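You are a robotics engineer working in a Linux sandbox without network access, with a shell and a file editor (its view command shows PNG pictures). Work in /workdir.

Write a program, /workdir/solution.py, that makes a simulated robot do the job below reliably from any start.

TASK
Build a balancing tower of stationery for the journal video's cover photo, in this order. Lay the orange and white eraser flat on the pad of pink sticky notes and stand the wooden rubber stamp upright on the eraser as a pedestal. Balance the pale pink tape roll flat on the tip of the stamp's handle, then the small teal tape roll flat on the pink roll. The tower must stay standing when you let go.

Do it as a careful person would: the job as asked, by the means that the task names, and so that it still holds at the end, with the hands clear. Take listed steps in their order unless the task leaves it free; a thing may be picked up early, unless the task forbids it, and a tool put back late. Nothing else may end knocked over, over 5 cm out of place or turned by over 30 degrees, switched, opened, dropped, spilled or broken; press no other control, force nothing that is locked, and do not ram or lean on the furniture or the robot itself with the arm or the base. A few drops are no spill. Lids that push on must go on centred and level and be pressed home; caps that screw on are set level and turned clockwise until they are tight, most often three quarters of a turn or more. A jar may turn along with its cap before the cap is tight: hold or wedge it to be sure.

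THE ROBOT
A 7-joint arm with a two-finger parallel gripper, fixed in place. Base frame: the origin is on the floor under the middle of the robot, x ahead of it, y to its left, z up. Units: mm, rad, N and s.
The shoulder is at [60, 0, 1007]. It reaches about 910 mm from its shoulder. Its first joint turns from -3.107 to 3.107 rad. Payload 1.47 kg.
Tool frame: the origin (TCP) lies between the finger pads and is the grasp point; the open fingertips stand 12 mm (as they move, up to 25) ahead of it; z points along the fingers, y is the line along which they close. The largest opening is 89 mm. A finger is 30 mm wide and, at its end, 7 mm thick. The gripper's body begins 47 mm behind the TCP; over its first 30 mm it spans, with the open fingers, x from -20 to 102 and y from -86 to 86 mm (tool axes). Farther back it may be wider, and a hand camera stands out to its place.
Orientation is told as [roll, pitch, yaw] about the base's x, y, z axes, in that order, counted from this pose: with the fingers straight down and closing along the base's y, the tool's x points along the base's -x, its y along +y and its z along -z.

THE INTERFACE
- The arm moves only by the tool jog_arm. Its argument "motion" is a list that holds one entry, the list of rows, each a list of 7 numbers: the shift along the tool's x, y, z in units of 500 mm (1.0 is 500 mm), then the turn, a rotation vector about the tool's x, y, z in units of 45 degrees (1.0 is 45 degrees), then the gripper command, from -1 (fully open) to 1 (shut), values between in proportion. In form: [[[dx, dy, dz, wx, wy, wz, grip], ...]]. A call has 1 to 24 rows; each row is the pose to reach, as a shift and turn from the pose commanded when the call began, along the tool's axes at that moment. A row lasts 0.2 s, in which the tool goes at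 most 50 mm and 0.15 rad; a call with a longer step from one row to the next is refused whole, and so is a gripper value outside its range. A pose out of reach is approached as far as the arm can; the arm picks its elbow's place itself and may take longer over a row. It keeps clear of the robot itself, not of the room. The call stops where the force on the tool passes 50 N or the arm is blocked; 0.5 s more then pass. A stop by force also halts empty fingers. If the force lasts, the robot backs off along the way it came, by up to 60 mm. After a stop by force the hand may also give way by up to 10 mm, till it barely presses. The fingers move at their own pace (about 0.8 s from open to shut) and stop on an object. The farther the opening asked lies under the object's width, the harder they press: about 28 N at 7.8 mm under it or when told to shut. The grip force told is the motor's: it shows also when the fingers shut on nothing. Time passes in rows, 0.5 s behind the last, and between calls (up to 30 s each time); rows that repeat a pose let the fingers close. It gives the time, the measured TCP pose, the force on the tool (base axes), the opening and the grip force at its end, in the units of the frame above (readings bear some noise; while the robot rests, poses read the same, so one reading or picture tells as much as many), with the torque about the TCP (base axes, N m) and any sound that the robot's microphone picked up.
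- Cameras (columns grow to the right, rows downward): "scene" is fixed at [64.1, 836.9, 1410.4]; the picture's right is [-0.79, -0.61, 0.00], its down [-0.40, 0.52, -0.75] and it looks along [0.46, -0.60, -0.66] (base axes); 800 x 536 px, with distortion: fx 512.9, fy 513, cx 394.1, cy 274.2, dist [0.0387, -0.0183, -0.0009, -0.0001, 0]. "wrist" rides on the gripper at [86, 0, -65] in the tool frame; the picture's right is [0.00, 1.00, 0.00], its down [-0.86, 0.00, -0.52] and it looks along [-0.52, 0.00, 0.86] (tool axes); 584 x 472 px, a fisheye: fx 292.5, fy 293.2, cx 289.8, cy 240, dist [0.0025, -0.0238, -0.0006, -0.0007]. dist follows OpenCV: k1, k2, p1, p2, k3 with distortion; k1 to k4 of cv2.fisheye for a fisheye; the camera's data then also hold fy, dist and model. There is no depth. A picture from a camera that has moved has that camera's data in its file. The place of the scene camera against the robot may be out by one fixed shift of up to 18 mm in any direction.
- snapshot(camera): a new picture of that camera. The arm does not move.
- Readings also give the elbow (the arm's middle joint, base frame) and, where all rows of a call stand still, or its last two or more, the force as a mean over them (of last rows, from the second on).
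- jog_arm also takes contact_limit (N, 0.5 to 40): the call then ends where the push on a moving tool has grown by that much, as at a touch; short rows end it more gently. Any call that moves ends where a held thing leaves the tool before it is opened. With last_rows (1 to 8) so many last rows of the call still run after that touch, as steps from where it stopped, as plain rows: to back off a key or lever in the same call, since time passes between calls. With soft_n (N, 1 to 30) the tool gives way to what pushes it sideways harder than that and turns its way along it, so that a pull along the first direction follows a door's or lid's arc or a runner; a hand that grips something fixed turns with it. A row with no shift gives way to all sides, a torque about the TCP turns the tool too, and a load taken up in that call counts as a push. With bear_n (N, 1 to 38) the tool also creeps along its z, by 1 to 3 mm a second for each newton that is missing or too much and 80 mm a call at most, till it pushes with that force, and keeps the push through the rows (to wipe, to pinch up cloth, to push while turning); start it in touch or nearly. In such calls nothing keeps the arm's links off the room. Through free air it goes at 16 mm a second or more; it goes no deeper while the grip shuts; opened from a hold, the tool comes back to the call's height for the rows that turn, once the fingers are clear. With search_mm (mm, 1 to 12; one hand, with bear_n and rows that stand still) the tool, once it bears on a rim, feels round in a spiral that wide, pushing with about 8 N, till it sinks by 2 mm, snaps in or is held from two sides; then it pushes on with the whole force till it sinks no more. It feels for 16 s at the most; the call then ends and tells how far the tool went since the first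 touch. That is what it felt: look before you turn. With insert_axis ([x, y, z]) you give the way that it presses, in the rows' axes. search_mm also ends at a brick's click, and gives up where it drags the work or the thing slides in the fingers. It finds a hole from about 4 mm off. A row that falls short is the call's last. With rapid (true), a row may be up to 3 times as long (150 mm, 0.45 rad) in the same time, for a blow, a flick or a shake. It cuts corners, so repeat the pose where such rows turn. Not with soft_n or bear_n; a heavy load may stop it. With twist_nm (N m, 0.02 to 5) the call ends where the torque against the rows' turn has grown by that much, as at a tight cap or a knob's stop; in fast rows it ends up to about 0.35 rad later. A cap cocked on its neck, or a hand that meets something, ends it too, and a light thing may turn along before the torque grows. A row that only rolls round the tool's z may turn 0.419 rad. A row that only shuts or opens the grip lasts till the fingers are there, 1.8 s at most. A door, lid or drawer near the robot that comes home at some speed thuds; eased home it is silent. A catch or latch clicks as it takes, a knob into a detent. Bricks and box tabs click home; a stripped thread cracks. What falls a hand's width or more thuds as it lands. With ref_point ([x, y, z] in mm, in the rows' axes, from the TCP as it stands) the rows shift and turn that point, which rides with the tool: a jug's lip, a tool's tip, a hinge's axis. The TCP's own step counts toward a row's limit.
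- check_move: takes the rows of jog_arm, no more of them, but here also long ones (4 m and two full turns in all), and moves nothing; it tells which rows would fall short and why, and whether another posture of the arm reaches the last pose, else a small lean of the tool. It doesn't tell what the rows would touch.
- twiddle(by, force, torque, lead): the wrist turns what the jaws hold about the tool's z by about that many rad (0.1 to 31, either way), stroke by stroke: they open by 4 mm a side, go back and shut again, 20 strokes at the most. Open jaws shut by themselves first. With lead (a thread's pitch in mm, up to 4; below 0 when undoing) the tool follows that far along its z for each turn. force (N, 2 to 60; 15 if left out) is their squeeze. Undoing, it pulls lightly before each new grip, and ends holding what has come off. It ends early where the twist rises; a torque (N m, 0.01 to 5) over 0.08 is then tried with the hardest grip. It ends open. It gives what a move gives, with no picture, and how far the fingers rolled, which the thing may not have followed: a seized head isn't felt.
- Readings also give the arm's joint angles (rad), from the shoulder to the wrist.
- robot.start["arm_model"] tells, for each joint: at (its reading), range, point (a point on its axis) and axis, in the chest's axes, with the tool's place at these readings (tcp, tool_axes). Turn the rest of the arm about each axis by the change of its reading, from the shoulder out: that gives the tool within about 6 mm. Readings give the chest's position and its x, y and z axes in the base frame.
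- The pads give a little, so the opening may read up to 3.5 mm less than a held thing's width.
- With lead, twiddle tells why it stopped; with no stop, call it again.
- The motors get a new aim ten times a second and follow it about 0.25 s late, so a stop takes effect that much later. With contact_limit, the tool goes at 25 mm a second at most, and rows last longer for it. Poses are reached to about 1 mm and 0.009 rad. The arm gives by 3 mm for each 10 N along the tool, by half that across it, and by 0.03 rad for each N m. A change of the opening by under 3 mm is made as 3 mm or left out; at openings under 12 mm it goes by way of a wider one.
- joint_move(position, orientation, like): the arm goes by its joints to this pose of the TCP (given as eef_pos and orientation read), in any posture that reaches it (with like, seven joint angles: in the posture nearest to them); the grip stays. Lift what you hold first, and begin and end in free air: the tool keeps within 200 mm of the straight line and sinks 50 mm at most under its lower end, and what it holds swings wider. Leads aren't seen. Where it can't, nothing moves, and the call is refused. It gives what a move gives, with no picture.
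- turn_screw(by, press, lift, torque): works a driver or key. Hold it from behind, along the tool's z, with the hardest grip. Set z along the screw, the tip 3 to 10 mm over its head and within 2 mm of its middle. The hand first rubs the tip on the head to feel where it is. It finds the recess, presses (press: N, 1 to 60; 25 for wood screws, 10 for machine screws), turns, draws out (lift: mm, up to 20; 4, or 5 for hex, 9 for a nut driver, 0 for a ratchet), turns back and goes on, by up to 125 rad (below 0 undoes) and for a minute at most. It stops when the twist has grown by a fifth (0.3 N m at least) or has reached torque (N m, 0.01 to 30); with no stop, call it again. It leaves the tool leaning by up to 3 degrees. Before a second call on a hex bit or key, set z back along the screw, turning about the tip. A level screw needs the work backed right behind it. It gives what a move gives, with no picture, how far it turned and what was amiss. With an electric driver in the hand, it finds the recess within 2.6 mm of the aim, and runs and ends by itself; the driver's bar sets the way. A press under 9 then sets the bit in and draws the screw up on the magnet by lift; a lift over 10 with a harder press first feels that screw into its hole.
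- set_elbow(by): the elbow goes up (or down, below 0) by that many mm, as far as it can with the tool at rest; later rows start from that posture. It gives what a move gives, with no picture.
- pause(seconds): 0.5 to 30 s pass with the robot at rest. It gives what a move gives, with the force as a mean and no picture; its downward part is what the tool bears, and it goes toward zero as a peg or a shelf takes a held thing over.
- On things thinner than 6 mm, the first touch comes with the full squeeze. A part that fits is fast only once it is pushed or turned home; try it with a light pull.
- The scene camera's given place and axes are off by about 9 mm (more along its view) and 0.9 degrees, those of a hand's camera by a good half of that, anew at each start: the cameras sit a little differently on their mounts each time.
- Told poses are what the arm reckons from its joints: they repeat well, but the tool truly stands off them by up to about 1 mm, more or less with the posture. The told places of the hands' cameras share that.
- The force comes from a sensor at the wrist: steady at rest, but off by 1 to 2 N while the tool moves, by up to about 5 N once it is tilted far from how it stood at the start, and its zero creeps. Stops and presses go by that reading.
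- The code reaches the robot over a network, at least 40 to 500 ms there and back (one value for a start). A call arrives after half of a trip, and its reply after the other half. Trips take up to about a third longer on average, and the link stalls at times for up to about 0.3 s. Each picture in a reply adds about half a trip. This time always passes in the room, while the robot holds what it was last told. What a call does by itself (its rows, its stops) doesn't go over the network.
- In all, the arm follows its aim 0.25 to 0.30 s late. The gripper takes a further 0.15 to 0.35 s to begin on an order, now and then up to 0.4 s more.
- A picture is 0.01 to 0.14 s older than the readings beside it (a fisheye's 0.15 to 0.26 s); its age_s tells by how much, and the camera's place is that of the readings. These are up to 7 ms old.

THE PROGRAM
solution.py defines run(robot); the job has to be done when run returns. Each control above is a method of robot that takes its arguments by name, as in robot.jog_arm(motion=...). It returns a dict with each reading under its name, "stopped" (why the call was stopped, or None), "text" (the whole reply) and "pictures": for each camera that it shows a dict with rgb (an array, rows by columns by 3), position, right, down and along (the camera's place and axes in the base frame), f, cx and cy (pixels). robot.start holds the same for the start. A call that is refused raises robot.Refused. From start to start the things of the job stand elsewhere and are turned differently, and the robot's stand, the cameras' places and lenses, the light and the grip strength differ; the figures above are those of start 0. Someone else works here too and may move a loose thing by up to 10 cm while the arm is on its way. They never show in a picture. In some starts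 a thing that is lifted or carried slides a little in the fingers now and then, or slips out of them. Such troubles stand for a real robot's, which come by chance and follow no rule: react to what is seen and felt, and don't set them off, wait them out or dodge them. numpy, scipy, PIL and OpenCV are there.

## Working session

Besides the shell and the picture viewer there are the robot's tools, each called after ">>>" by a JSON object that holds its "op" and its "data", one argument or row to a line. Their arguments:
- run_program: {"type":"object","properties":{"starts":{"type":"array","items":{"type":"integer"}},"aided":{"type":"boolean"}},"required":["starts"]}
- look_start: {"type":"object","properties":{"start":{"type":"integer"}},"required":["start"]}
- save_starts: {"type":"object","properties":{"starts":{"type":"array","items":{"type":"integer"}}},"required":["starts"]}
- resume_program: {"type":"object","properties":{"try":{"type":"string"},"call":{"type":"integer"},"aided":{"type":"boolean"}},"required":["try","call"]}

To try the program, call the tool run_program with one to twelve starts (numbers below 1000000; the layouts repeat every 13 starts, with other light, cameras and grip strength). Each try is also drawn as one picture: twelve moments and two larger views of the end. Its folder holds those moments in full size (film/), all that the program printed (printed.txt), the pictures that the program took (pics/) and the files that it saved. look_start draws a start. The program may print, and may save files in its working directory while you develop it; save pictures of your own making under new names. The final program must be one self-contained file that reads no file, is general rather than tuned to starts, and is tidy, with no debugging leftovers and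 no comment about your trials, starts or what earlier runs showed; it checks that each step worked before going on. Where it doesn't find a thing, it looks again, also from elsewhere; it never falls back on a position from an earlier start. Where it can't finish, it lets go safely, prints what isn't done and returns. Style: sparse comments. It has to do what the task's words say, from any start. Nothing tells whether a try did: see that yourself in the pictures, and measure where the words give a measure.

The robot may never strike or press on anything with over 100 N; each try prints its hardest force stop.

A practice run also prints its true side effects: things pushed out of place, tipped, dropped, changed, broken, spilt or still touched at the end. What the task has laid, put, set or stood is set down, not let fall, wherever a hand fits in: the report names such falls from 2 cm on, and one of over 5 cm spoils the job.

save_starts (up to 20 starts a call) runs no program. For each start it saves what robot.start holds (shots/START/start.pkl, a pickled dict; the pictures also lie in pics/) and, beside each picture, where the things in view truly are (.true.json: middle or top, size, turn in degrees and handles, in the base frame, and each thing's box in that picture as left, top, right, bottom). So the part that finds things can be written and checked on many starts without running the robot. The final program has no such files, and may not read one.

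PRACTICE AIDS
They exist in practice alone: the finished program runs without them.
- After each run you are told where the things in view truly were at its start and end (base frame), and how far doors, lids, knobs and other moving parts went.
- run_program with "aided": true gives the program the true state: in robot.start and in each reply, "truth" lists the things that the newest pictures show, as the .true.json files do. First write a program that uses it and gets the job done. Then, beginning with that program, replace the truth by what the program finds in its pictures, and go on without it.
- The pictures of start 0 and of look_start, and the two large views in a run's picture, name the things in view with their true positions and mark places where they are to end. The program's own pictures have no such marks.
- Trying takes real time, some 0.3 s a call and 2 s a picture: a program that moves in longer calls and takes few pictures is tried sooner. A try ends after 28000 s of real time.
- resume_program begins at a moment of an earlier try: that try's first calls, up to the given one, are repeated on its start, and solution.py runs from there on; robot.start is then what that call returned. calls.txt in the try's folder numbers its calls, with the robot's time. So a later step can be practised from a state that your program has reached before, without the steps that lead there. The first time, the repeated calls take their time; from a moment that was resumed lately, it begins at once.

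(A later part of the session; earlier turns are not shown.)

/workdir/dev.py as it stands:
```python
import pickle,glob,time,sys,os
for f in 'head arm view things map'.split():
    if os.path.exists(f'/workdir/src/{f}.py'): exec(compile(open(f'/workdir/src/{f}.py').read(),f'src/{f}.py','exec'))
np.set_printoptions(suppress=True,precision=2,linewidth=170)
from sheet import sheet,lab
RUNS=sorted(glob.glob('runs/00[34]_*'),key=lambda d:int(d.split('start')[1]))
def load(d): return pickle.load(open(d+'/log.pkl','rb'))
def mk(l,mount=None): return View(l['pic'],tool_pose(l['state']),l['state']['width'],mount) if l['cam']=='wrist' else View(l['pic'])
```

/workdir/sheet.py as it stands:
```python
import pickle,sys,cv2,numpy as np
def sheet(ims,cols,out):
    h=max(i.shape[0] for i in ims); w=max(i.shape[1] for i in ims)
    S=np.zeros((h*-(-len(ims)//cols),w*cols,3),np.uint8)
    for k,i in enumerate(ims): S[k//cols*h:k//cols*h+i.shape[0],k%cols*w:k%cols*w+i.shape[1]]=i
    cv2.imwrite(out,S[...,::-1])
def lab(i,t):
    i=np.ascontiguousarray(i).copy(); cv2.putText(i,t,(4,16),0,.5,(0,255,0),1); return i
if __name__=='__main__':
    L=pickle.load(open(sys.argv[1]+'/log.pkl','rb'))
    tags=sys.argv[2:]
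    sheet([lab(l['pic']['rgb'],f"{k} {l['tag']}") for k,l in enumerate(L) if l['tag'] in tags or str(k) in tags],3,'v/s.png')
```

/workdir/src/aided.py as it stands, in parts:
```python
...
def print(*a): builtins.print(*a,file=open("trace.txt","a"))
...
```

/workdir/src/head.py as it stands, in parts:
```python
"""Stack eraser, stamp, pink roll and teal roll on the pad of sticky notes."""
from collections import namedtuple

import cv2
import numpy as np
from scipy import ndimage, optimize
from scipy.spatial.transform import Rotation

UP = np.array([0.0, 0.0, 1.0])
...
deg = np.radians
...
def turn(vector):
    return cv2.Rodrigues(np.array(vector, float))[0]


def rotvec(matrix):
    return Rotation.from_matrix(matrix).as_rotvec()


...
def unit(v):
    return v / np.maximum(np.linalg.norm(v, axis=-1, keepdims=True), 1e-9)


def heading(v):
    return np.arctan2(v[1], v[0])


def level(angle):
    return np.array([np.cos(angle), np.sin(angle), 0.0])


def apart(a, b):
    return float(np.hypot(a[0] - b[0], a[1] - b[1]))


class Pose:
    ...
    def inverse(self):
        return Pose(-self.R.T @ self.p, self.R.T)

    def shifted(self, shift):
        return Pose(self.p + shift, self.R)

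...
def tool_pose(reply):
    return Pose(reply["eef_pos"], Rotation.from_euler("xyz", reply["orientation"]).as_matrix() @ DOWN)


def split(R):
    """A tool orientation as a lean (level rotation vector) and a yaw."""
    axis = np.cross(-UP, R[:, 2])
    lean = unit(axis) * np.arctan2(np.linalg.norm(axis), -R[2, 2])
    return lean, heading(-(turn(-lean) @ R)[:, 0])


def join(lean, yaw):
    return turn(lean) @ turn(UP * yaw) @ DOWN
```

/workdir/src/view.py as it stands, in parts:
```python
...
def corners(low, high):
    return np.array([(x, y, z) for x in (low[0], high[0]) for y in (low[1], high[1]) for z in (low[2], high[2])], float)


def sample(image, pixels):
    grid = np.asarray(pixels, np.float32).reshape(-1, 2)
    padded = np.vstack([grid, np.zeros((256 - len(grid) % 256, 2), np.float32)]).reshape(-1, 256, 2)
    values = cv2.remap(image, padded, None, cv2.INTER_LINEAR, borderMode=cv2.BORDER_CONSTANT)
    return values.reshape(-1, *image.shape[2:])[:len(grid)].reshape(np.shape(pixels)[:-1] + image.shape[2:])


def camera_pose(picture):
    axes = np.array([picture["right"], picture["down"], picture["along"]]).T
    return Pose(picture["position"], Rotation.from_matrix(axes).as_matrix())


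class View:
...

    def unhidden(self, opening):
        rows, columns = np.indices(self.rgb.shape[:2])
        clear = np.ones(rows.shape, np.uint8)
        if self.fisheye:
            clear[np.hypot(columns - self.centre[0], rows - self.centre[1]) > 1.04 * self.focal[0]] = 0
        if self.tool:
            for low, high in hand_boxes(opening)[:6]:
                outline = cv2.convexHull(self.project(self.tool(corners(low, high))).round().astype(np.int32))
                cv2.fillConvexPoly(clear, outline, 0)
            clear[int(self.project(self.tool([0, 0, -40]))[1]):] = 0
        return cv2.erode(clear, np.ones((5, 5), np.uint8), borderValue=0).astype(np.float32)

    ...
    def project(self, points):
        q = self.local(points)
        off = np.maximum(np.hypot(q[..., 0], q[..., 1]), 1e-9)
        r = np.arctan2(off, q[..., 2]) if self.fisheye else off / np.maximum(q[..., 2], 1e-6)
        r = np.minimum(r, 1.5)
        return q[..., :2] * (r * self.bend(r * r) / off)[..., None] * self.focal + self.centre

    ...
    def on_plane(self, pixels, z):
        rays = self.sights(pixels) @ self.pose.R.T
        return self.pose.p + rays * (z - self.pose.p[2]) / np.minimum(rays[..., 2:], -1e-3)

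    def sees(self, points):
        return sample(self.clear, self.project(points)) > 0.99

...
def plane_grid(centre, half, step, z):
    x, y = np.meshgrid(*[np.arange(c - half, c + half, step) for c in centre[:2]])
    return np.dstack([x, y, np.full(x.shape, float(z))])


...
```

View /workdir/v/h.png

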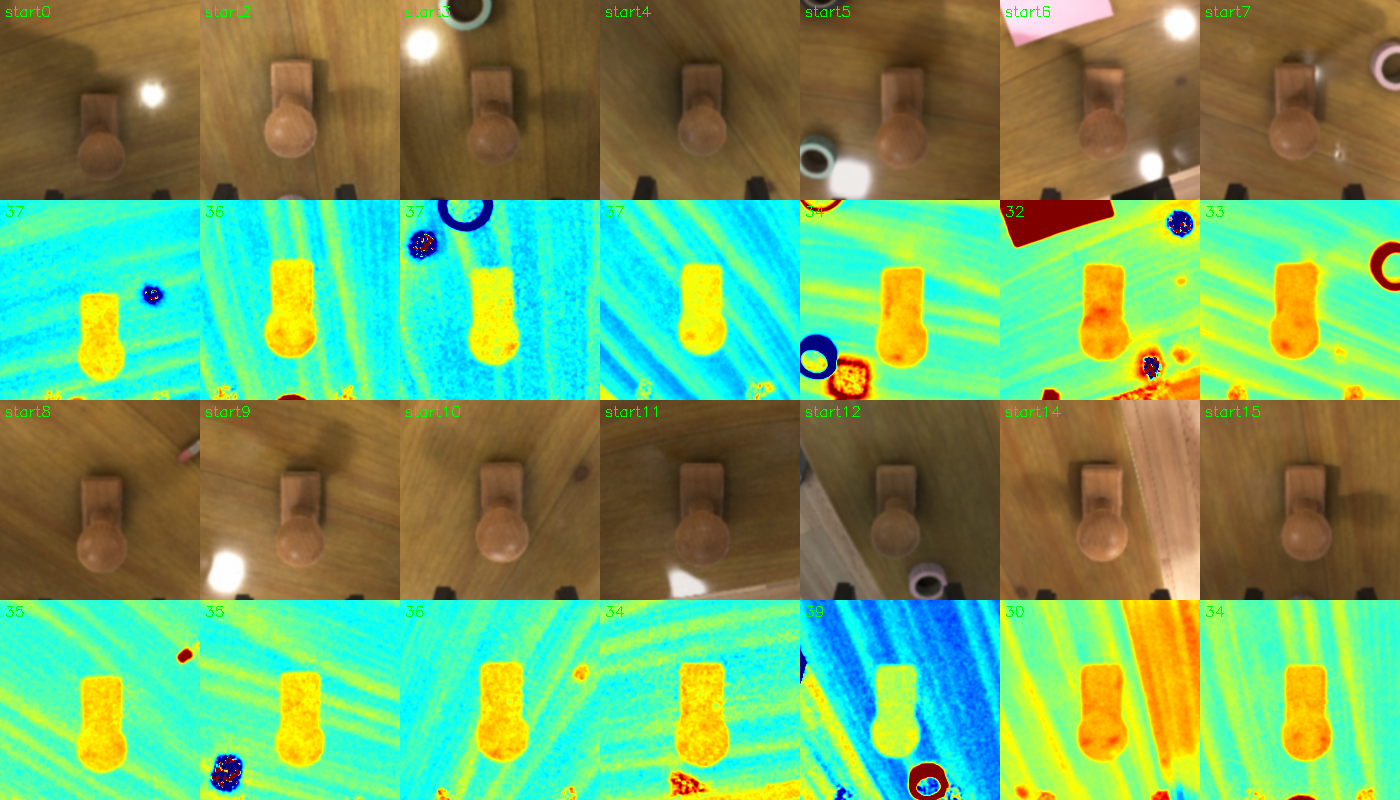

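```bash
cd /workdir; python3 - <<'E'
s=open('src/view.py').read()
s=s.replace('''def camera_pose(picture):''','''def ramp(x, zero, one):
    return np.clip((x - zero) / (one - zero), 0, 1)


def colour_maps(rgb, clear):
    """How much each pixel looks like each material, judged against the desk's own colour."""
    soft = cv2.GaussianBlur(rgb, (0, 0), 0.9)
    hue, saturation, value = cv2.split(cv2.cvtColor(soft / 255, cv2.COLOR_RGB2HSV))
    red, green, blue = cv2.split(np.log(soft + 4))
    yellow, warm, magenta = green - blue, red - green, 0.6 * red + 0.4 * blue - green
    woody = (clear > 0) & (hue > 20) & (hue < 60) & (saturation > 0.3) & (value > 0.15) & (value < 0.95)
    plain = woody & (magenta < -0.02)
    plain = plain if plain.sum() > 2000 else clear > 0
    hue = (hue - np.median(hue[plain]) + 180) % 360 - 180
    yellow = yellow / max(np.median(yellow[plain]), 0.3)
    warm = warm - np.median(warm[plain])
    pale = ramp(yellow, 0.7, 0.4)
    glare = ramp(soft.min(axis=2), 205, 235)
    orange = ramp(warm, 0.17, 0.3) * ramp(yellow, 0.45, 0.7)
    return {
        "desk": ramp(hue, -8, -5) * ramp(hue, 32, 24) * ramp(yellow, 0.4, 0.55),
        "pink": np.maximum(ramp(yellow, 0.55, 0.3) * ramp(magenta, 0.01, 0.08), 0.55 * glare),
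        "teal": np.maximum(ramp(warm, -0.16, -0.26) * ramp(magenta, -0.02, -0.06), 0.55 * glare),
        "wood": ramp(hue, -2.5, -7) * ramp(yellow, 0.3, 0.55) * (1 - orange),
        "orange": orange,
        "eraser": np.maximum(orange, pale),
    }


def camera_pose(picture):''')
s=s.replace('''    def unhidden(self, opening):''','''    @cached_property
    def colours(self):
        return colour_maps(self.rgb, self.clear)

    @cached_property
    def tones(self):
        """Brightness and two colour differences, weighted so that shadows count for little."""
        red, green, blue = cv2.split(np.log(cv2.GaussianBlur(self.rgb, (0, 0), 0.7) + 25))
        return cv2.merge([(red + green + blue) / 3, 4 * (red - green), 2 * (green - blue)])

    def unhidden(self, opening):''')
open('src/view.py','w').write(s)
s=open('src/head.py').read()
s=s.replace("from collections import namedtuple\n","from collections import namedtuple\nfrom functools import cached_property\n").replace("from scipy.spatial.transform","from scipy.spatial import ConvexHull\nfrom scipy.spatial.transform")
open('src/head.py','w').write(s)
E
cat > src/things.py <<'E'
# ---------------------------------------------------------------- the things

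class Solid:
    """A convex part of a thing."""

    def __init__(self, points):
        hull = ConvexHull(points)
        self.points = points[hull.vertices]
        self.planes = np.unique(hull.equations.round(4), axis=0)

    def entry(self, eye, points, grow):
        """Where the rays from the eye enter it: 1 is at the points, inf is a miss."""
        height = self.planes[:, :3] @ eye + self.planes[:, 3] - grow
        rate = (points - eye) @ self.planes[:, :3].T + 1e-9
        share = -height / rate
        enter = np.where(rate < 0, share, 0).max(axis=1)
        return np.where(enter < np.where(rate > 0, share, np.inf).min(axis=1), enter, np.inf)


def block(low, high, bevel=0.01):
    cuts = bevel * (1 - np.eye(3))
    return Solid(np.vstack([corners(low + cut, high - cut) for cut in cuts]))


def spokes(count):
    return np.array([level(a) for a in np.arange(count) * 2 * np.pi / count])


def lathe(*profile):
    return Solid(np.vstack([r * spokes(36) + z * UP for z, r in profile]))


# A border is a colour edge on a face: rows of point, face normal and direction off the colour.
Thing = namedtuple("Thing", "name solids colour border border_colour period fallen")
Sighting = namedtuple("Sighting", "pose score")
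Outline = namedtuple("Outline", "points pixels normals inner free")

ON_SIDE = turn([np.pi / 2, 0, 0])
KNOB = np.array([0.0, 0.0, 22.0])
HOLE = np.array([(12.4 * d + 7.5 * s * UP, s * UP, -d) for d in spokes(32) for s in (1, -1)])
SLEEVE = np.array([((8, y, 6 * s), (0, 0, s), (1, 0, 0)) for y in range(-9, 10, 2) for s in (1, -1)]
                  + [((8, 11 * s, z), (0, s, 0), (1, 0, 0)) for z in range(-4, 5, 2) for s in (1, -1)], float)
ROLL = [lathe((-7.5, 17.5), (7.5, 17.5))]
STAMP = [block((-31, -16, -36.5), (31, 16, -21), 1.5), lathe((-21, 8.8), (-5, 7.3)),
         lathe((-3, 7.5), (11, 13), (18, 15.5), (22, 16), (27, 15), (32, 12), (38.5, 1))]
THINGS = {
    "pad": Thing("pad of sticky notes", [block((-38, -38, -5), (38, 38, 5))], "pink", None, None, 90, 0),
    "eraser": Thing("eraser", [block((-31, -11, -6), (31, 11, 6), 0.6)], "eraser", SLEEVE, "orange", 360, 360),
    "stamp": Thing("stamp", STAMP, "wood", None, None, 180, 360),
    "pink": Thing("pink roll", ROLL, "pink", HOLE, "pink", 1, 180),
    "teal": Thing("teal roll", ROLL, "teal", HOLE, "teal", 1, 180),
}


def vertices(thing):
    return np.vstack([solid.points for solid in thing.solids])


def depth_below(thing, R):
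    """How far the thing, so turned, reaches under its middle."""
    return -(vertices(thing) @ R[2]).min()


def outline(thing, pose, view, others=()):
    """Points on the thing's visible edges; the other things, as (thing, pose), may hide some."""
    eye = pose.inverse()(view.pose.p)
    ahead = unit(-eye)
    across = unit(np.cross(ahead, [0.36, 0.8, 0.48]))
    axes = np.array([across, np.cross(ahead, across), ahead])
    points, outward, owner = [], [], []
    for k, solid in enumerate(thing.solids):
        q = (solid.points - eye) @ axes.T
        rim = solid.points[cv2.convexHull((q[:, :2] / q[:, 2:]).astype(np.float32), returnPoints=False)[:, 0]]
        edges = np.roll(rim, -1, axis=0) - rim
        normals = np.cross(edges, unit(rim - eye))
        lengths = np.linalg.norm(normals, axis=1)
        stations = np.interp(np.arange(1, lengths.sum(), 2.5), np.r_[0, lengths.cumsum()], np.arange(len(rim) + 1))
        index = np.minimum(stations.astype(int), len(rim) - 1)
        points.append(rim[index] + (stations - index)[:, None] * edges[index])
        outward.append(unit(normals[index]))
        owner += [k] * len(index)
    if thing.border is not None:
        spot, face, off = thing.border.transpose(1, 0, 2)
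        rays = unit(spot - eye)
        facing = (rays * face).sum(1) < -0.25
        points.append(spot[facing])
        outward.append(unit(np.cross(rays, np.cross(face, off)))[facing])
        owner += [-1] * facing.sum()
    points, outward, owner = np.vstack(points), np.vstack(outward), np.array(owner)
    entry = np.full(len(points), np.inf)
    for k, solid in enumerate(thing.solids if len(thing.solids) > 1 else ()):
        entry = np.minimum(entry, np.where(owner == k, np.inf, solid.entry(eye, points, 0.8)))
    world = pose(points)
    seen = (entry > 1) & view.sees(world)
    for other, place in others:
        if apart(place.p, pose.p) < 200:
            back = place.inverse()
            for solid in other.solids:
                seen &= solid.entry(back(view.pose.p), back(world), 1.0) > 1
    pixels = view.project(world)
    along = view.project(pose(points + 0.1 * np.cross(unit(points - eye), outward))) - pixels
    normals = unit(along[:, ::-1] * [1, -1])
    return Outline(world[seen], pixels[seen], normals[seen], owner[seen] < 0, np.isinf(entry[seen]))


def colour_at(thing, view, line, pixels):
    """The expected colour's strength at pixels that belong, along their first axis, to the outline's points."""
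    values = sample(view.colours[thing.colour], pixels)
    if line.inner.any():
        values[line.inner] = sample(view.colours[thing.border_colour], pixels[line.inner])
    return values


def contrast(thing, view, line, shifts=np.zeros((1, 2))):
    """For each shift in the picture, how well the colour ends at the outline (0 to 1)."""
    step = max(2.2 * view.scale(line.points[0]), 1.5) * line.normals[:, None]
    pixels = line.pixels[:, None] + shifts
    drop = colour_at(thing, view, line, pixels - step) - colour_at(thing, view, line, pixels + step)
    score = np.maximum(drop[line.free & ~line.inner].mean(axis=0), 0)
    if line.inner.sum() > 3:
        score = np.sqrt(score * np.maximum(drop[line.inner].mean(axis=0), 0))
    return score


def enough(line):
    return (line.free & ~line.inner).sum() >= 12


def edge_offsets(thing, view, line, reach, by_colour):
    """How far the picture's edges lie off the outline, in pixels, and how strong they are."""
    steps = np.arange(-np.ceil(reach) - 1, np.ceil(reach) + 1.1, 0.5)
    pixels = line.pixels[:, None] + steps[:, None] * line.normals[:, None]
    aside = (line.normals[:, ::-1] * [1, -1])[:, None]
    tones = np.mean([sample(view.tones, pixels + k * aside) for k in (-1.2, 0, 1.2)], axis=0)
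    colour = colour_at(thing, view, line, pixels)
    strength = np.linalg.norm(tones[:, 4:] - tones[:, :-4], axis=2)
    strength = np.maximum(strength + by_colour * (colour[:, :-4] - colour[:, 4:]), 0)
    steps, rows = steps[2:-2], np.arange(len(strength))
    peaks = np.zeros_like(strength)
    middle = strength[:, 1:-1]
    peaks[:, 1:-1] = middle * (middle >= strength[:, :-2]) * (middle >= strength[:, 2:])
    best = np.clip((peaks * np.exp(-(steps / reach) ** 2)).argmax(axis=1), 1, len(steps) - 2)
    before, at, after = (strength[rows, best + k] for k in (-1, 0, 1))
    fine = np.clip((after - before) / np.maximum(4 * at - 2 * before - 2 * after, 1e-6), -0.5, 0.5)
    return steps[best] + 0.5 * fine, peaks[rows, best]


LYING = (8, 8, 1.0, 0.002, 0.002, 0.3)
LOOSE = (8, 8, 5.0, 0.15, 0.15, 0.3)


def fit(thing, start, views, spread=LYING, others=(), axes=np.eye(3), reaches=(5, 4, 3, 2, 1.3, 1, 1)):
    """Moves the thing's model onto the edges in the views; spread tells how freely along and about the axes."""
    pose, total, spread = start, np.zeros(6), np.array(spread, float)
    for reach in reaches:
        rows, offsets, weights, gates = [], [], [], []
        for view in views:
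            line = outline(thing, pose, view, others)
            if len(line.points) < 8:
                continue
            window = max(reach * view.scale(pose.p), 1.8)
            offset, strength = edge_offsets(thing, view, line, window, 1.0 if reach > 1.5 else 0.0)
            moved = view.project(line.points[:, None] + 0.1 * axes.T) - line.pixels[:, None]
            pull = 10 * (moved * line.normals[:, None]).sum(axis=2)
            rows.append(np.hstack([pull, np.cross((line.points - pose.p) @ axes, pull)]))
            offsets.append(offset)
            weights.append(0.6 * ramp(strength, 0.04, 0.25))
            gates.append(np.full(len(offset), 0.4 * window))
        if not rows:
            break
        rows, offsets, weights, gates = np.vstack(rows), *map(np.hstack, (offsets, weights, gates))
        step = np.zeros(6)
        for _ in range(4):
            trusted = rows.T * weights / (1 + ((offsets - rows @ step) / gates) ** 2)
            step = np.linalg.solve(trusted @ rows + np.diag(spread ** -2), trusted @ offsets - total / spread ** 2)
        total += step
        pose = Pose(pose.p + axes @ step[:3], turn(axes @ step[3:]) @ pose.R)
    return pose


def agreement(thing, pose, view, others=()):
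    """How well the view shows the thing at this pose (0 to 1), or None where it cannot tell."""
    line = outline(thing, pose, view, others)
    if not enough(line):
        return None
    scale = view.scale(pose.p)
    offset, strength = edge_offsets(thing, view, line, max(3 * scale, 4), 0.3)
    sharp = np.mean(ramp(np.abs(offset), 1.2 + 0.7 * scale, 0.4 + 0.3 * scale) * ramp(strength, 0.05, 0.15))
    step = 2.2 * scale * line.normals
    inside, outside = (sample(view.rgb, line.pixels + s).max(axis=1) + 5 for s in (-step, step))
    bright = ramp(np.percentile((inside / outside)[~line.inner], 70), 0.45, 0.8)
    return float(np.sqrt(contrast(thing, view, line)[0] * sharp) * (0.4 + 0.6 * bright))


def score(thing, pose, views, others=()):
    scores = [agreement(thing, pose, view, others) for view in views]
    scores = sorted((s for s in scores if s is not None), reverse=True)
    return float(np.sum(scores[:3]) / max(len(scores[:3]), min(len(views), 2), 1))


def resting_turns(thing, fallen):
    turns = [turn(UP * deg(a)) for a in range(0, thing.period, 12)]
    return turns + [turn(UP * deg(a)) @ ON_SIDE for a in range(0, thing.fallen if fallen else 0, 12)]


def guesses(thing, view, z, centre, radius, fallen, count=3):
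    """Likely poses of the thing on a top at height z, from the patches of its colour around the centre."""
    size = np.ptp(vertices(thing), axis=0).prod() ** (1 / 3)
    grid = plane_grid(centre, radius + 60, 3.0, z + depth_below(thing, np.eye(3)))
    pixels = view.project(grid)
    patch = sample(view.colours[thing.border_colour or thing.colour] * view.clear, pixels) ** 2
    blob = cv2.GaussianBlur(patch, (0, 0), size / 8) - cv2.GaussianBlur(patch, (0, 0), size / 3.5)
    blob *= (np.linalg.norm(grid[..., :2] - centre[:2], axis=2) < radius) & (blob == ndimage.maximum_filter(blob, 9))
    found = []
    for index in np.argsort(-blob, axis=None)[:count]:
        if blob.flat[index] < 0.012:
            break
        pixel, tried = pixels.reshape(-1, 2)[index], {}
        shifts = plane_grid((0, 0), 0.45 * size, 1.8, 0)[..., :2].reshape(-1, 2) * view.scale(grid.reshape(-1, 3)[index])
        for R in resting_turns(thing, fallen):
            height = z + depth_below(thing, R)
            line = outline(thing, Pose(view.on_plane(pixel, height), R), view)
            if enough(line):
                scores = contrast(thing, view, line, shifts)
                guess = Sighting(Pose(view.on_plane(pixel + shifts[scores.argmax()], height), R), scores.max())
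                tried.setdefault(round(height), []).append(guess)
        found += [max(group, key=lambda g: g.score) for group in tried.values()]
    return [guess for guess in found if guess.score > 0.15]


def search(thing, views, z, centre, radius, fallen=False, others=()):
    """The poses around the centre where the views show the thing, the best first."""
    starts = sorted((g for view in views for g in guesses(thing, view, z, centre, radius, fallen)),
                    key=lambda g: -g.score)
    found, tried = [], []
    for start, _ in starts:
        if len(tried) >= 8 or any(np.linalg.norm(start.p - t.p) < 6 and np.trace(start.R.T @ t.R) > 2.7 for t in tried):
            continue
        tried.append(start)
        near = sorted((v for v in views if v.sees(start.p)), key=lambda v: -v.scale(start.p))[:4]
        pose = fit(thing, start, near, LOOSE if fallen and len(near) > 1 else LYING, others)
        found.append(Sighting(pose, score(thing, pose, near if len(near) > 1 else views, others)))
    return sorted(found, key=lambda s: -s.score)


E
cat > t1.py <<'E'
from dev import *
cal=pickle.load(open('cal.pkl','rb'))
for d in RUNS:
    L=load(d); m=Pose(*cal[d][:2]); z=cal[d][2]; S=[l for l in L if l['tag']=='survey']; V=[mk(l,m) for l in S]; K=S[-1]['K']
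    s=d[14:]; t=time.process_time()
    for k,th in THINGS.items():
        F=search(th,V,z,V[0].tool.p,520)
        c=np.array(K[k]['centre'])
        bad=[f.score for f in F if apart(f.pose.p,c)>25]
        s+=f" | {k} e{apart(F[0].pose.p,c):.1f} {F[0].pose.p[2]-np.mean(K[k]['foot_top_z']):+.1f} s{F[0].score:.2f}/{max(bad+[0]):.2f}" if F else f' | {k} none'
    print(s,round(time.process_time()-t,1))
E
python3 t1.py
```

```text
0 | pad e1.0 +2.8 s0.98/0.41 | eraser e0.4 +0.7 s0.91/0.00 | stamp e0.8 -0.2 s0.69/0.28 | pink e0.3 +0.8 s0.70/0.20 | teal e0.4 +1.3 s0.67/0.00 4.9
2 | pad e0.2 +1.1 s0.99/0.43 | eraser e1.1 +0.2 s0.90/0.09 | stamp e0.6 +0.6 s0.83/0.24 | pink e1.2 +0.7 s0.95/0.20 | teal e0.2 +0.3 s0.98/0.13 4.8
3 | pad e0.7 +1.4 s0.97/0.27 | eraser e1.1 -0.1 s0.90/0.02 | stamp e1.7 -0.9 s0.67/0.29 | pink e1.2 -0.3 s0.85/0.24 | teal e1.1 +0.6 s0.97/0.00 4.6
4 | pad e1.2 +0.1 s0.94/0.31 | eraser e0.7 +0.6 s0.83/0.00 | stamp e1.5 -1.3 s0.80/0.31 | pink e1.0 +0.6 s0.92/0.22 | teal e1.8 +1.2 s0.90/0.00 4.5
5 | pad e1.1 +2.5 s0.96/0.38 | eraser e0.9 +0.9 s0.88/0.00 | stamp e0.2 +0.7 s0.73/0.29 | pink e0.3 +1.2 s0.79/0.23 | teal e0.6 +1.4 s0.93/0.17 4.4
6 | pad e1.8 +0.8 s0.94/0.16 | eraser e1.7 -0.4 s0.87/0.22 | stamp e0.3 -0.6 s0.77/0.34 | pink e1.9 +0.1 s0.78/0.16 | teal e2.0 -0.5 s0.89/0.18 4.9
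7 | pad e0.9 +1.2 s0.97/0.30 | eraser e1.2 -0.0 s0.92/0.23 | stamp e0.7 -0.6 s0.77/0.28 | pink e0.4 +0.5 s0.81/0.46 | teal e898.3 -0.2 s0.45/0.45 5.5
8 | pad e0.5 +1.4 s0.96/0.30 | eraser e0.3 +0.9 s0.92/0.00 | stamp e1.8 -1.8 s0.74/0.33 | pink e0.2 +0.9 s0.87/0.23 | teal e0.5 +1.2 s0.78/0.20 5.0
9 | pad e0.5 +2.3 s1.00/0.36 | eraser e0.5 +1.4 s0.88/0.00 | stamp e0.3 +1.1 s0.71/0.33 | pink e1.1 +1.4 s0.96/0.30 | teal e0.3 +1.5 s0.99/0.21 5.0
10 | pad e0.8 +1.0 s0.99/0.43 | eraser e0.9 +0.4 s0.88/0.00 | stamp e1.2 -0.0 s0.78/0.31 | pink e1.4 +0.4 s0.73/0.22 | teal e0.7 +0.3 s0.96/0.17 4.8
11 | pad e0.6 +2.1 s0.90/0.18 | eraser e0.3 +0.6 s0.85/0.00 | stamp e1.3 -0.4 s0.76/0.44 | pink e0.3 +1.0 s0.93/0.25 | teal e1.1 +1.2 s0.68/0.18 5.1
12 | pad e1.5 +0.6 s0.97/0.35 | eraser e0.3 +0.7 s0.91/0.00 | stamp e1.3 -0.1 s0.81/0.29 | pink e0.2 +0.7 s0.95/0.25 | teal e0.5 +0.5 s0.90/0.30 4.9
14 | pad e0.3 +0.9 s0.99/0.41 | eraser e0.9 +0.1 s0.86/0.00 | stamp e0.4 -1.6 s0.77/0.32 | pink e1.0 +0.7 s0.88/0.21 | teal e0.7 -0.2 s0.97/0.08 4.7
15 | pad e0.3 +1.8 s0.99/0.38 | eraser e0.4 +0.4 s0.89/0.00 | stamp e0.5 +0.2 s0.82/0.22 | pink e0.6 +0.8 s0.83/0.20 | teal e0.4 +0.5 s0.97/0.26 4.8
```

```bash
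cd /workdir; cat >> dev.py <<'E'
def draw(v,items,t='',c=None,half=65,k=2.3,others=()):
    c=v.project(items[0][1].p) if c is None else c
    M=np.array([[k,0,k*(half-c[0])],[0,k,k*(half-c[1])]]); n=int(2*half*k)
    im=cv2.warpAffine(np.clip(255*(v.rgb/255)**.7,0,255).astype(np.uint8),M,(n,n),flags=cv2.INTER_CUBIC)
    for th,p in items:
        for q in outline(th,p,v,[o for o in [*items,*others] if o[0] is not th]).pixels: cv2.circle(im,tuple(np.round(M@[*q,1]).astype(int)),0,(0,255,0),-1)
    return lab(im,t)
def tp(t): return Pose([*t['centre'][:2],np.mean(t['foot_top_z'])],turn(UP*deg(t['yaw'])))
E
cat > t2.py <<'E'
from dev import *
cal=pickle.load(open('cal.pkl','rb'))
HELD=(5,.7,4,.01,.2,.01); ims=[]
for k in ['eraser','stamp','pink','teal']:
  print(k)
  for d in RUNS:
    L=load(d); m=Pose(*cal[d][:2]); z=cal[d][2]; G={l['tag']:l for l in L}; th=THINGS[k]
    if k+'_near' not in G or G[k+'_near']['state']['gripper_force']<5: continue
    V={t:mk(G[f'{k}_{t}'],m) for t in 'nadir hi lo grip hover near'.split()}
    T=tp(G[k+'_hi']['K'][k])
    F=search(th,[V['nadir'],V['hi']],z,T.p,130,True); p=F[0].pose
    alt=max([f.score for f in F if f.pose.tilt>.7]+[0])
    p=fit(th,Pose(p.p,turn(UP*heading(p.R[:,0]))),[V['nadir'],V['hi'],V['lo']])
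    h=V['grip'].tool.inverse()@p; h.p[1]=0
    s=f"{d[14:]:2s} s{F[0].score:.2f}/{alt:.2f} t{np.degrees(F[0].pose.tilt):.0f} dz{p.p[2]-T.p[2]-z+750:+.1f}"
    for t in('grip','hover','near'):
        v=V[t]; q=fit(th,v.tool@h,[v],HELD,axes=v.tool.R); g=v.tool.inverse()@q; e=g.p-h.p; a=np.degrees(rotvec(g.R@h.R.T)[1])
        s+=f" | {e[0]:+.1f} {e[1]:+.1f} {e[2]:+.1f} {a:+.1f}d s{score(th,q,[v]):.2f}"
        if t=='near' and (np.linalg.norm(e)>2.2 or abs(a)>3): ims.append(draw(v,[(th,q)],d[14:]+k,half=110 if k=='stamp' else 73.4,k=1.2 if k=='stamp' else 1.8))
    print(s)
sheet(ims[:18],6,'v/s.png')
E
python3 t2.py
```

```text
eraser
0  s0.92/0.69 t14 dz+0.4 | -0.9 +0.0 +0.7 +1.3d s0.88 | -1.9 -0.1 +1.6 +0.4d s0.69 | -1.1 -0.2 +0.8 +0.9d s0.72
3  s0.89/0.70 t4 dz-0.0 | +0.1 +0.3 -0.6 +1.7d s0.23 | -1.2 +0.3 +0.8 +0.8d s0.71 | -0.5 +0.5 +0.2 +1.5d s0.71
4  s0.95/0.71 t13 dz-0.3 | -0.7 +0.4 +0.8 +0.6d s0.76 | -0.6 +0.8 +0.5 +1.9d s0.00 | +1.0 +0.7 -1.2 +2.8d s0.00
5  s0.95/0.71 t15 dz-1.0 | -1.6 +0.1 +1.5 -0.5d s0.60 | -2.2 +0.3 +2.3 -0.4d s0.00 | -1.3 +0.2 +1.4 -0.1d s0.00
7  s0.97/0.71 t13 dz-0.6 | -1.3 +0.6 +1.6 +0.3d s0.69 | -2.2 +0.5 +2.5 +0.3d s0.52 | -1.4 +0.4 +1.8 +0.6d s0.55
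8  s0.95/0.70 t13 dz+1.5 | -0.7 +0.4 +1.4 +1.6d s0.95 | -2.0 +0.4 +2.6 +0.8d s0.74 | -1.4 +0.5 +2.2 +0.7d s0.74
9  s0.95/0.73 t11 dz+0.5 | -0.9 +0.4 +0.8 +1.5d s0.88 | -2.0 +0.3 +1.9 +0.6d s0.29 | -1.3 +0.2 +1.3 +0.9d s0.24
10 s0.98/0.72 t10 dz+0.5 | -0.3 +0.0 +0.9 +2.3d s0.32 | -1.1 +0.1 +1.9 +1.8d s0.60 | -0.8 +0.2 +1.5 +1.8d s0.61
11 s0.94/0.71 t13 dz-0.2 | -1.4 +0.5 +1.5 +0.4d s0.91 | -2.2 +0.6 +2.2 -0.3d s0.74 | -1.6 +0.5 +1.7 +0.2d s0.74
12 s0.95/0.70 t11 dz+0.7 | -0.2 -0.0 -0.3 +1.9d s0.00 | -0.7 -0.0 +0.0 +1.6d s0.00 | -0.1 +0.1 -0.5 +2.0d s0.00
14 s0.97/0.70 t11 dz+0.6 | -1.0 -0.1 +0.8 +1.1d s0.75 | -2.0 -0.3 +1.8 +0.6d s0.60 | -1.3 -0.2 +1.1 +0.7d s0.62
15 s0.94/0.70 t12 dz-0.3 | -1.6 +0.4 +1.9 +0.5d s0.97 | -2.0 +0.6 +2.3 +0.4d s0.51 | -1.3 +0.5 +1.6 +0.8d s0.00
stamp
0  s0.81/0.25 t1 dz+0.8 | -2.1 -0.1 +3.1 +0.9d s0.80 | -3.0 -0.0 +4.7 +1.3d s0.66 | -3.2 +0.0 +5.2 +1.3d s0.66
2  s0.78/0.26 t1 dz+0.5 | -3.9 -0.0 +7.5 +1.8d s0.81 | -4.4 -0.2 +8.3 +2.6d s0.80 | -1.1 +0.0 +2.3 +0.3d s0.73
3  s0.82/0.29 t2 dz+1.2 | -4.2 +0.3 +6.7 +1.2d s0.73 | -1.2 +0.6 +2.2 +0.6d s0.62 | -0.9 +0.7 +1.8 +0.7d s0.64
5  s0.80/0.26 t0 dz-0.6 | -1.6 +0.2 +1.1 +1.7d s0.71 | -3.7 -0.2 +4.6 +1.8d s0.69 | -6.4 +0.0 +9.3 +4.1d s0.73
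6  s0.80/0.33 t2 dz-1.3 | -2.4 -0.1 +1.6 +2.2d s0.68 | -3.1 -0.4 +6.0 +4.2d s0.65 | -4.1 -0.3 +5.7 +1.4d s0.76
8  s0.77/0.29 t1 dz+1.7 | -2.1 +0.1 +4.1 +1.4d s0.79 | -1.4 +0.1 +3.2 +0.4d s0.67 | -0.9 +0.1 +2.7 +0.4d s0.65
9  s0.78/0.30 t0 dz-1.0 | -1.6 +0.2 +1.1 +1.5d s0.76 | -1.7 +0.1 +1.1 +0.7d s0.68 | -0.8 +0.1 +0.2 +0.0d s0.66
10 s0.81/0.29 t1 dz+0.6 | -3.4 +0.1 +6.0 +2.2d s0.73 | -1.5 -0.3 +2.2 +0.4d s0.60 | -4.3 -0.5 +5.3 +5.9d s0.55
11 s0.83/0.30 t1 dz+0.4 | -4.3 +0.6 +6.3 +3.6d s0.82 | -3.9 +0.6 +5.2 +2.2d s0.72 | -0.4 +0.7 -0.2 +0.4d s0.63
12 s0.80/0.28 t1 dz+2.1 | -3.0 -0.6 +4.7 +2.4d s0.78 | -3.5 -0.3 +6.7 +0.0d s0.60 | -2.8 -0.3 +4.7 +0.7d s0.56
14 s0.80/0.30 t1 dz+0.7 | -0.1 -0.1 +0.6 +0.3d s0.66 | -0.8 -0.2 +1.5 -0.3d s0.61 | -0.9 -0.3 +1.8 +0.4d s0.61
15 s0.79/0.27 t1 dz+1.1 | -2.1 +0.1 +3.6 +1.9d s0.76 | -1.1 +0.3 +2.3 +0.2d s0.63 | +0.1 +0.4 +0.3 -0.2d s0.61
pink
0  s0.97/0.47 t4 dz+1.0 | +0.6 +0.1 -0.4 +0.9d s0.95 | +0.5 +0.0 -0.2 +0.2d s0.92 | +0.3 +0.0 -0.0 +0.6d s0.92
2  s0.98/0.42 t4 dz+0.2 | +0.1 +0.1 +0.4 +0.7d s0.91 | +0.1 +0.1 +0.4 +0.3d s0.90 | +0.1 +0.1 +0.4 +0.4d s0.89
3  s0.98/0.40 t3 dz+2.4 | -0.7 +0.2 +1.1 +1.9d s0.91 | -1.2 +0.1 +1.8 +0.6d s0.81 | -1.3 +0.2 +1.9 +1.6d s0.80
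5  s0.91/0.43 t6 dz+1.3 | +1.2 -0.0 +0.1 +1.6d s0.95 | +0.8 +0.2 +0.7 +0.6d s0.97 | +0.6 +0.1 +0.8 +0.5d s0.96
6  s0.91/0.38 t3 dz-0.3 | +0.7 +0.2 -0.0 +0.9d s0.90 | -0.6 +0.4 +1.5 -0.3d s0.84 | -0.1 +0.3 +1.1 -0.3d s0.87
8  s0.99/0.21 t4 dz+1.0 | +1.1 +0.1 -0.3 +1.3d s0.95 | +0.9 +0.5 -0.0 -0.5d s0.92 | +1.4 +0.6 -0.6 +0.7d s0.88
9  s0.99/0.46 t2 dz+0.9 | +0.6 +0.4 -0.1 +0.6d s0.95 | +0.2 +0.0 +0.4 -0.9d s0.94 | +0.1 +0.4 +0.5 -0.9d s0.95
10 s0.95/0.43 t3 dz+0.8 | +0.0 +0.2 +0.6 +0.7d s0.93 | -0.2 +0.2 +0.9 +0.3d s0.85 | -0.3 +0.2 +1.0 +0.2d s0.85
11 s0.99/0.39 t3 dz+1.7 | +0.4 +0.4 -0.2 +0.6d s0.92 | -0.2 +0.4 +0.4 -1.2d s0.91 | -0.1 +0.4 +0.3 -0.7d s0.90
12 s0.97/0.40 t4 dz+1.5 | +0.8 +0.2 -0.1 +0.8d s0.91 | +0.0 +0.3 +0.9 -1.5d s0.88 | -0.1 +0.0 +1.1 -0.9d s0.87
14 s0.96/0.46 t3 dz+1.5 | +0.1 +0.1 +0.4 +1.1d s0.89 | -0.2 +0.1 +0.8 +0.5d s0.84 | -0.2 +0.1 +0.8 +0.7d s0.88
15 s0.93/0.35 t4 dz+0.8 | +1.2 +0.1 -0.4 +1.1d s0.93 | +0.6 +0.2 -1.3 +0.0d s0.97 | +0.6 +0.2 -1.3 -0.3d s0.94
teal
0  s1.00/0.51 t3 dz+1.3 | +0.7 +0.2 -0.1 +1.3d s0.93 | +0.1 +0.6 +0.6 -1.9d s0.94 | +0.7 -0.1 +0.1 -2.5d s0.96
2  s1.00/0.23 t4 dz+0.1 | +0.7 +0.2 -0.4 +0.7d s0.91 | -0.3 +0.0 +1.0 -2.2d s0.91 | -0.2 +0.1 +0.9 -1.9d s0.89
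3  s0.99/0.46 t4 dz+0.5 | +0.6 +0.1 -0.8 +0.8d s0.94 | -1.6 +0.2 +1.8 -2.5d s0.87 | -0.2 +0.3 +0.4 -1.7d s0.94
5  s0.97/0.19 t6 dz+1.6 | -1.0 +0.4 +2.0 -2.9d s0.90 | -1.0 -0.1 +2.1 -1.6d s0.90 | -0.5 +0.0 +1.7 -1.9d s0.92
8  s0.98/0.45 t4 dz+1.1 | +1.5 +0.2 -0.6 +0.9d s0.95 | -1.0 +0.2 +2.2 -2.9d s0.91 | +0.4 +0.4 +1.1 -2.1d s0.93
9  s1.00/0.42 t3 dz+1.2 | +0.5 +0.2 -0.1 +0.8d s0.95 | -1.3 +0.4 +1.9 -1.2d s0.86 | -0.4 +0.4 +1.3 -2.3d s0.90
10 s0.97/0.19 t5 dz+0.5 | +0.6 +0.2 -0.4 +1.0d s0.91 | -1.2 +0.2 +1.9 -2.6d s0.88 | -0.3 +0.1 +1.2 -2.5d s0.90
12 s0.97/0.48 t3 dz+1.9 | +0.4 +0.4 +0.5 +1.3d s0.96 | -1.4 +0.4 +2.5 -3.0d s0.95 | -0.4 +0.3 +1.9 -2.4d s0.95
14 s0.98/0.23 t4 dz+1.2 | +1.0 +0.2 -0.7 +0.7d s0.92 | -0.5 +0.3 +1.1 -2.3d s0.89 | -0.2 +0.4 +0.9 -2.5d s0.90
15 s0.98/0.42 t4 dz+1.1 | +0.6 +0.2 -0.1 +1.2d s0.90 | -0.9 +0.4 +1.7 -2.4d s0.87 | +0.1 +0.1 +0.8 -2.5d s0.91
```

View /workdir/v/s.png

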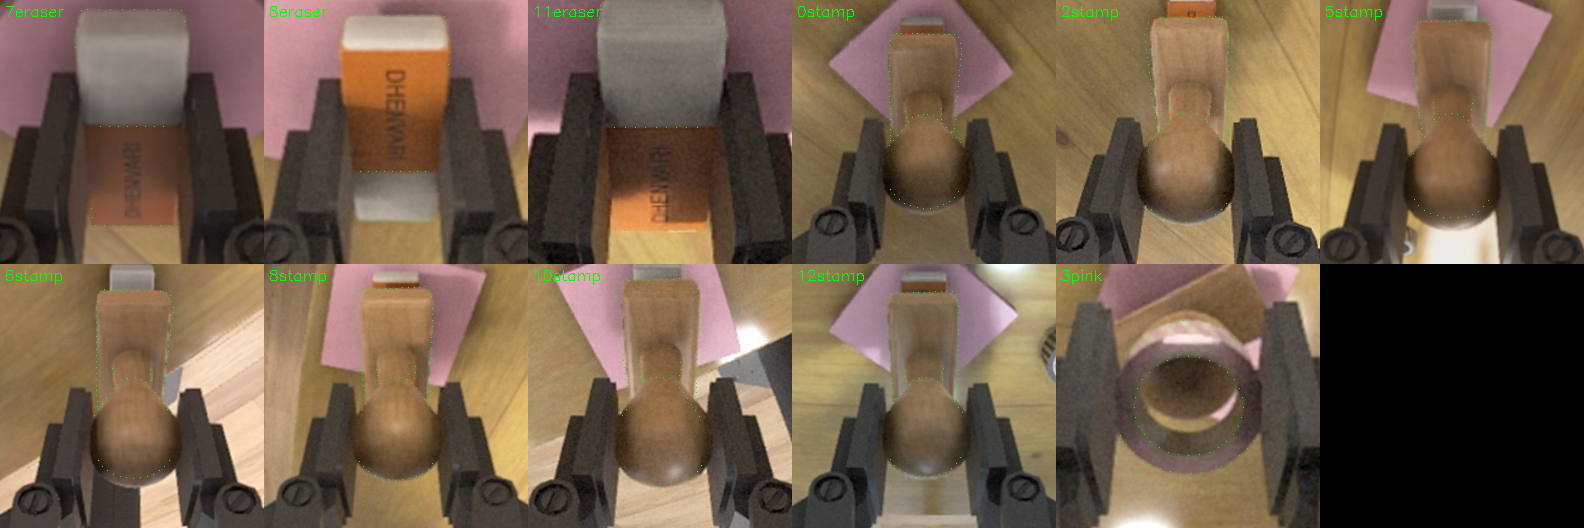

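```bash
cd /workdir; cat > t3.py <<'E'
from dev import *
for d in RUNS:
    L=load(d); s=d[14:]
    for l in L:
        k,_,t=l['tag'].partition('_')
        if t in('grip','near') and l['state']['gripper_force']>5:
            h=tool_pose(l['state']).inverse()(tp(l['K'][k]).p)
            if t=='grip': h0=h;w=l['state']['width']
            else: s+=f" | {k} {np.round(h-h0,1)} t{l['K'][k]['tilt']} w{l['state']['width']-w:.1f}"
    print(s)
E
python3 t3.py
python3 - <<'E'
s=open('src/view.py').read()
a=s.index('    @cached_property\n    def tones'); b=s.index('    def unhidden')
s=s[:a]+'''    @cached_property
    def smooth(self):
        return cv2.GaussianBlur(self.rgb, (0, 0), 0.7)

'''+s[b:]
open('src/view.py','w').write(s)
s=open('src/things.py').read()
s=s.replace("""    tones = np.mean([sample(view.tones, pixels + k * aside) for k in (-1.2, 0, 1.2)], axis=0)
""","""    rgb = np.mean([sample(view.smooth, pixels + k * aside) for k in (-1.2, 0, 1.2)], axis=0)
    tones = rgb / (rgb.mean(axis=1, keepdims=True) + 15) @ TONES.T
""").replace("ON_SIDE =","TONES = np.array([[1 / 3, 1 / 3, 1 / 3], [4, -4, 0], [0, 2, -2]])  # colour counts for more than shade\nON_SIDE =")
open('src/things.py','w').write(s)
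E
cat > t4.py <<'E'
from dev import *
# residual of edges (mm) by place on the model, with z held at the truth
cal=pickle.load(open('cal.pkl','rb'))
for k in ['pad','eraser','stamp','pink','teal']:
  R={}
  for d in RUNS:
    L=load(d); m=Pose(*cal[d][:2]); z=cal[d][2]; th=THINGS[k]
    for l in L:
        if l['cam']!='wrist': continue
        t=l['K'][k]; T=tp(t).shifted(UP*(z-750))
        if t['foot_top_z'][0]!=750 or t['tilt']>1 or np.linalg.norm(l['pic']['position']-T.p)>260 or l['tag']==k+'_grip': continue
        v=mk(l,m)
        p=fit(th,T,[v],(3,3,.01,.001,.001,.05),reaches=(2,1.3,1,1)); ln=outline(th,p,v)
        if not enough(ln) or score(th,p,[v])<.55: continue
        sc=v.scale(p.p); o,st=edge_offsets(th,v,ln,max(2*sc,2.5),0.2); P=p.inverse()(ln.points)
        for q,oo,ss,inn,fr in zip(P,o/sc,st,ln.inner,ln.free):
            if ss<.1 or not fr: continue
            if k=='stamp' and q[2]>-20.9: key=('h',int(q[2]//4*4))
            elif k in('pink','teal'): key=('in' if inn else 'out',int(np.round(q[2]/12)))
            elif inn: key=('in',0)
            else:
                hs=vertices(th).max(0); f=hs[:2]-abs(q[:2]); key=(('+x' if q[0]>0 else '-x') if f[0]<f[1] else ('+y' if q[1]>0 else '-y'),int(np.sign(q[2]-(-29 if k=='stamp' else 0))))
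            R.setdefault(key,[]).append(oo)
  print(k,'; '.join(f"{a[0]},{a[1]}: {np.median(R[a]):+.2f}~{np.subtract(*np.percentile(R[a],[75,25])):.1f}" for a in sorted(R) if len(R[a])>20))
E
python3 t4.py
```

```text
0 | eraser [-0.4 -0.1 -0.1] t0 w0.0 | stamp [-0.1  0.2 -0. ] t0 w0.0 | pink [ 1.1  0.3 -0.5] t0 w0.0 | teal [0.2 0.  0. ] t0 w0.0
2 | stamp [0.1 0.3 0. ] t0 w0.0 | pink [0.7 0.2 0.1] t0 w0.0 | teal [ 0.1 -0.4  0.4] t0 w0.0
3 | eraser [-1.   0.6 -0.1] t1 w0.0 | stamp [-0.1 -0.3 -0.4] t0 w0.0 | pink [ 0.4 -0.1 -0. ] t0 w0.0 | teal [-0.7 -0.   0. ] t0 w0.0
4 | eraser [-0.4  0.1  0.1] t0 w0.0
5 | eraser [ 0.2  0.5 -0.3] t0 w0.0 | stamp [-0.9 -0.1 -0.3] t0 w0.0 | pink [ 0.4 -0.1  0.3] t0 w0.0 | teal [-0.3  0.3 -0.2] t0 w0.0
6 | stamp [ 0.5 -0.2 -1.3] t1 w0.0 | pink [-0.5 -0.   0.4] t0 w0.0
7 | eraser [-1.1  0.5  0.3] t0 w0.0
8 | eraser [ 0.3  1.  -0.4] t0 w0.0 | stamp [ 0.8 -0.3 -0.1] t0 w0.0 | pink [-0.2 -1.3 -0.3] t0 w0.0 | teal [-0.3  0.1  0.3] t0 w0.0
9 | eraser [-0.3 -0.3 -0.2] t0 w0.0 | stamp [-0.2  0.3  0.5] t0 w0.0 | pink [-0.1 -0.7 -0.3] t0 w0.0 | teal [-0.2 -0.8 -0.1] t0 w0.0
10 | eraser [-0.3  0.3  0.8] t0 w0.0 | stamp [ 0.3 -0.6 -0.2] t0 w0.0 | pink [-0.4 -0.3  0.2] t0 w0.0 | teal [ 0.8 -0.2 -0.1] t0 w0.0
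11 | eraser [ 0.1  0.8 -0.1] t0 w0.0 | stamp [ 0.9  0.  -0.3] t0 w0.0 | pink [-0.2  0.2 -0.2] t0 w0.0
12 | eraser [-0.4  0.1  0.2] t0 w0.0 | stamp [-0.6  0.2  0.5] t2 w0.0 | pink [-0.   0.3  0.3] t0 w0.0 | teal [-0.6 -0.5 -0. ] t0 w0.0
14 | eraser [-0.2  0.9 -0. ] t0 w0.0 | stamp [ 0.3 -1.   0.3] t0 w0.0 | pink [ 0.3 -0.9 -0.1] t1 w0.0 | teal [-0.7  0.2  0.1] t0 w0.0
15 | eraser [ 0.2 -0.1 -0.3] t0 w0.0 | stamp [-0.2  0.5  0.3] t0 w0.0 | pink [ 0.1  0.5 -1.3] t0 w0.0 | teal [ 0.2 -0.3 -0.5] t0 w0.0
pad +x,-1: +0.18~0.4; +x,1: +0.20~0.3; +y,-1: +0.13~0.4; +y,1: +0.18~0.3; -x,-1: +0.04~0.3; -x,1: +0.17~0.3; -y,-1: +0.17~0.3; -y,1: +0.14~0.4
eraser +x,-1: -0.90~0.9; +x,1: -0.31~0.5; +y,-1: -0.05~0.8; +y,1: +0.33~0.7; -x,-1: -0.24~0.3; -x,1: +0.07~1.1; -y,-1: -0.08~0.8; -y,1: +0.31~0.7; in,0: -0.05~0.4
stamp +x,-1: -0.04~0.7; +x,1: -0.55~0.8; +y,-1: -0.18~0.8; +y,1: -0.85~1.2; -x,-1: -0.01~0.4; -x,1: -0.45~0.9; -y,-1: -0.14~0.7; -y,1: -0.60~1.1; h,0: -0.08~0.2; h,4: -0.03~0.4; h,8: +0.05~0.3; h,12: +0.16~0.4; h,16: +0.21~0.5; h,20: -0.01~0.4; h,24: +0.23~0.5; h,28: +0.20~0.5; h,32: +0.05~0.5
pink in,1: +0.10~0.2; out,-1: +0.12~0.2; out,0: +0.26~0.2; out,1: +0.28~0.2
teal in,1: -0.29~0.4; out,-1: +0.08~0.3; out,0: +0.12~0.3; out,1: +0.24~0.2
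```

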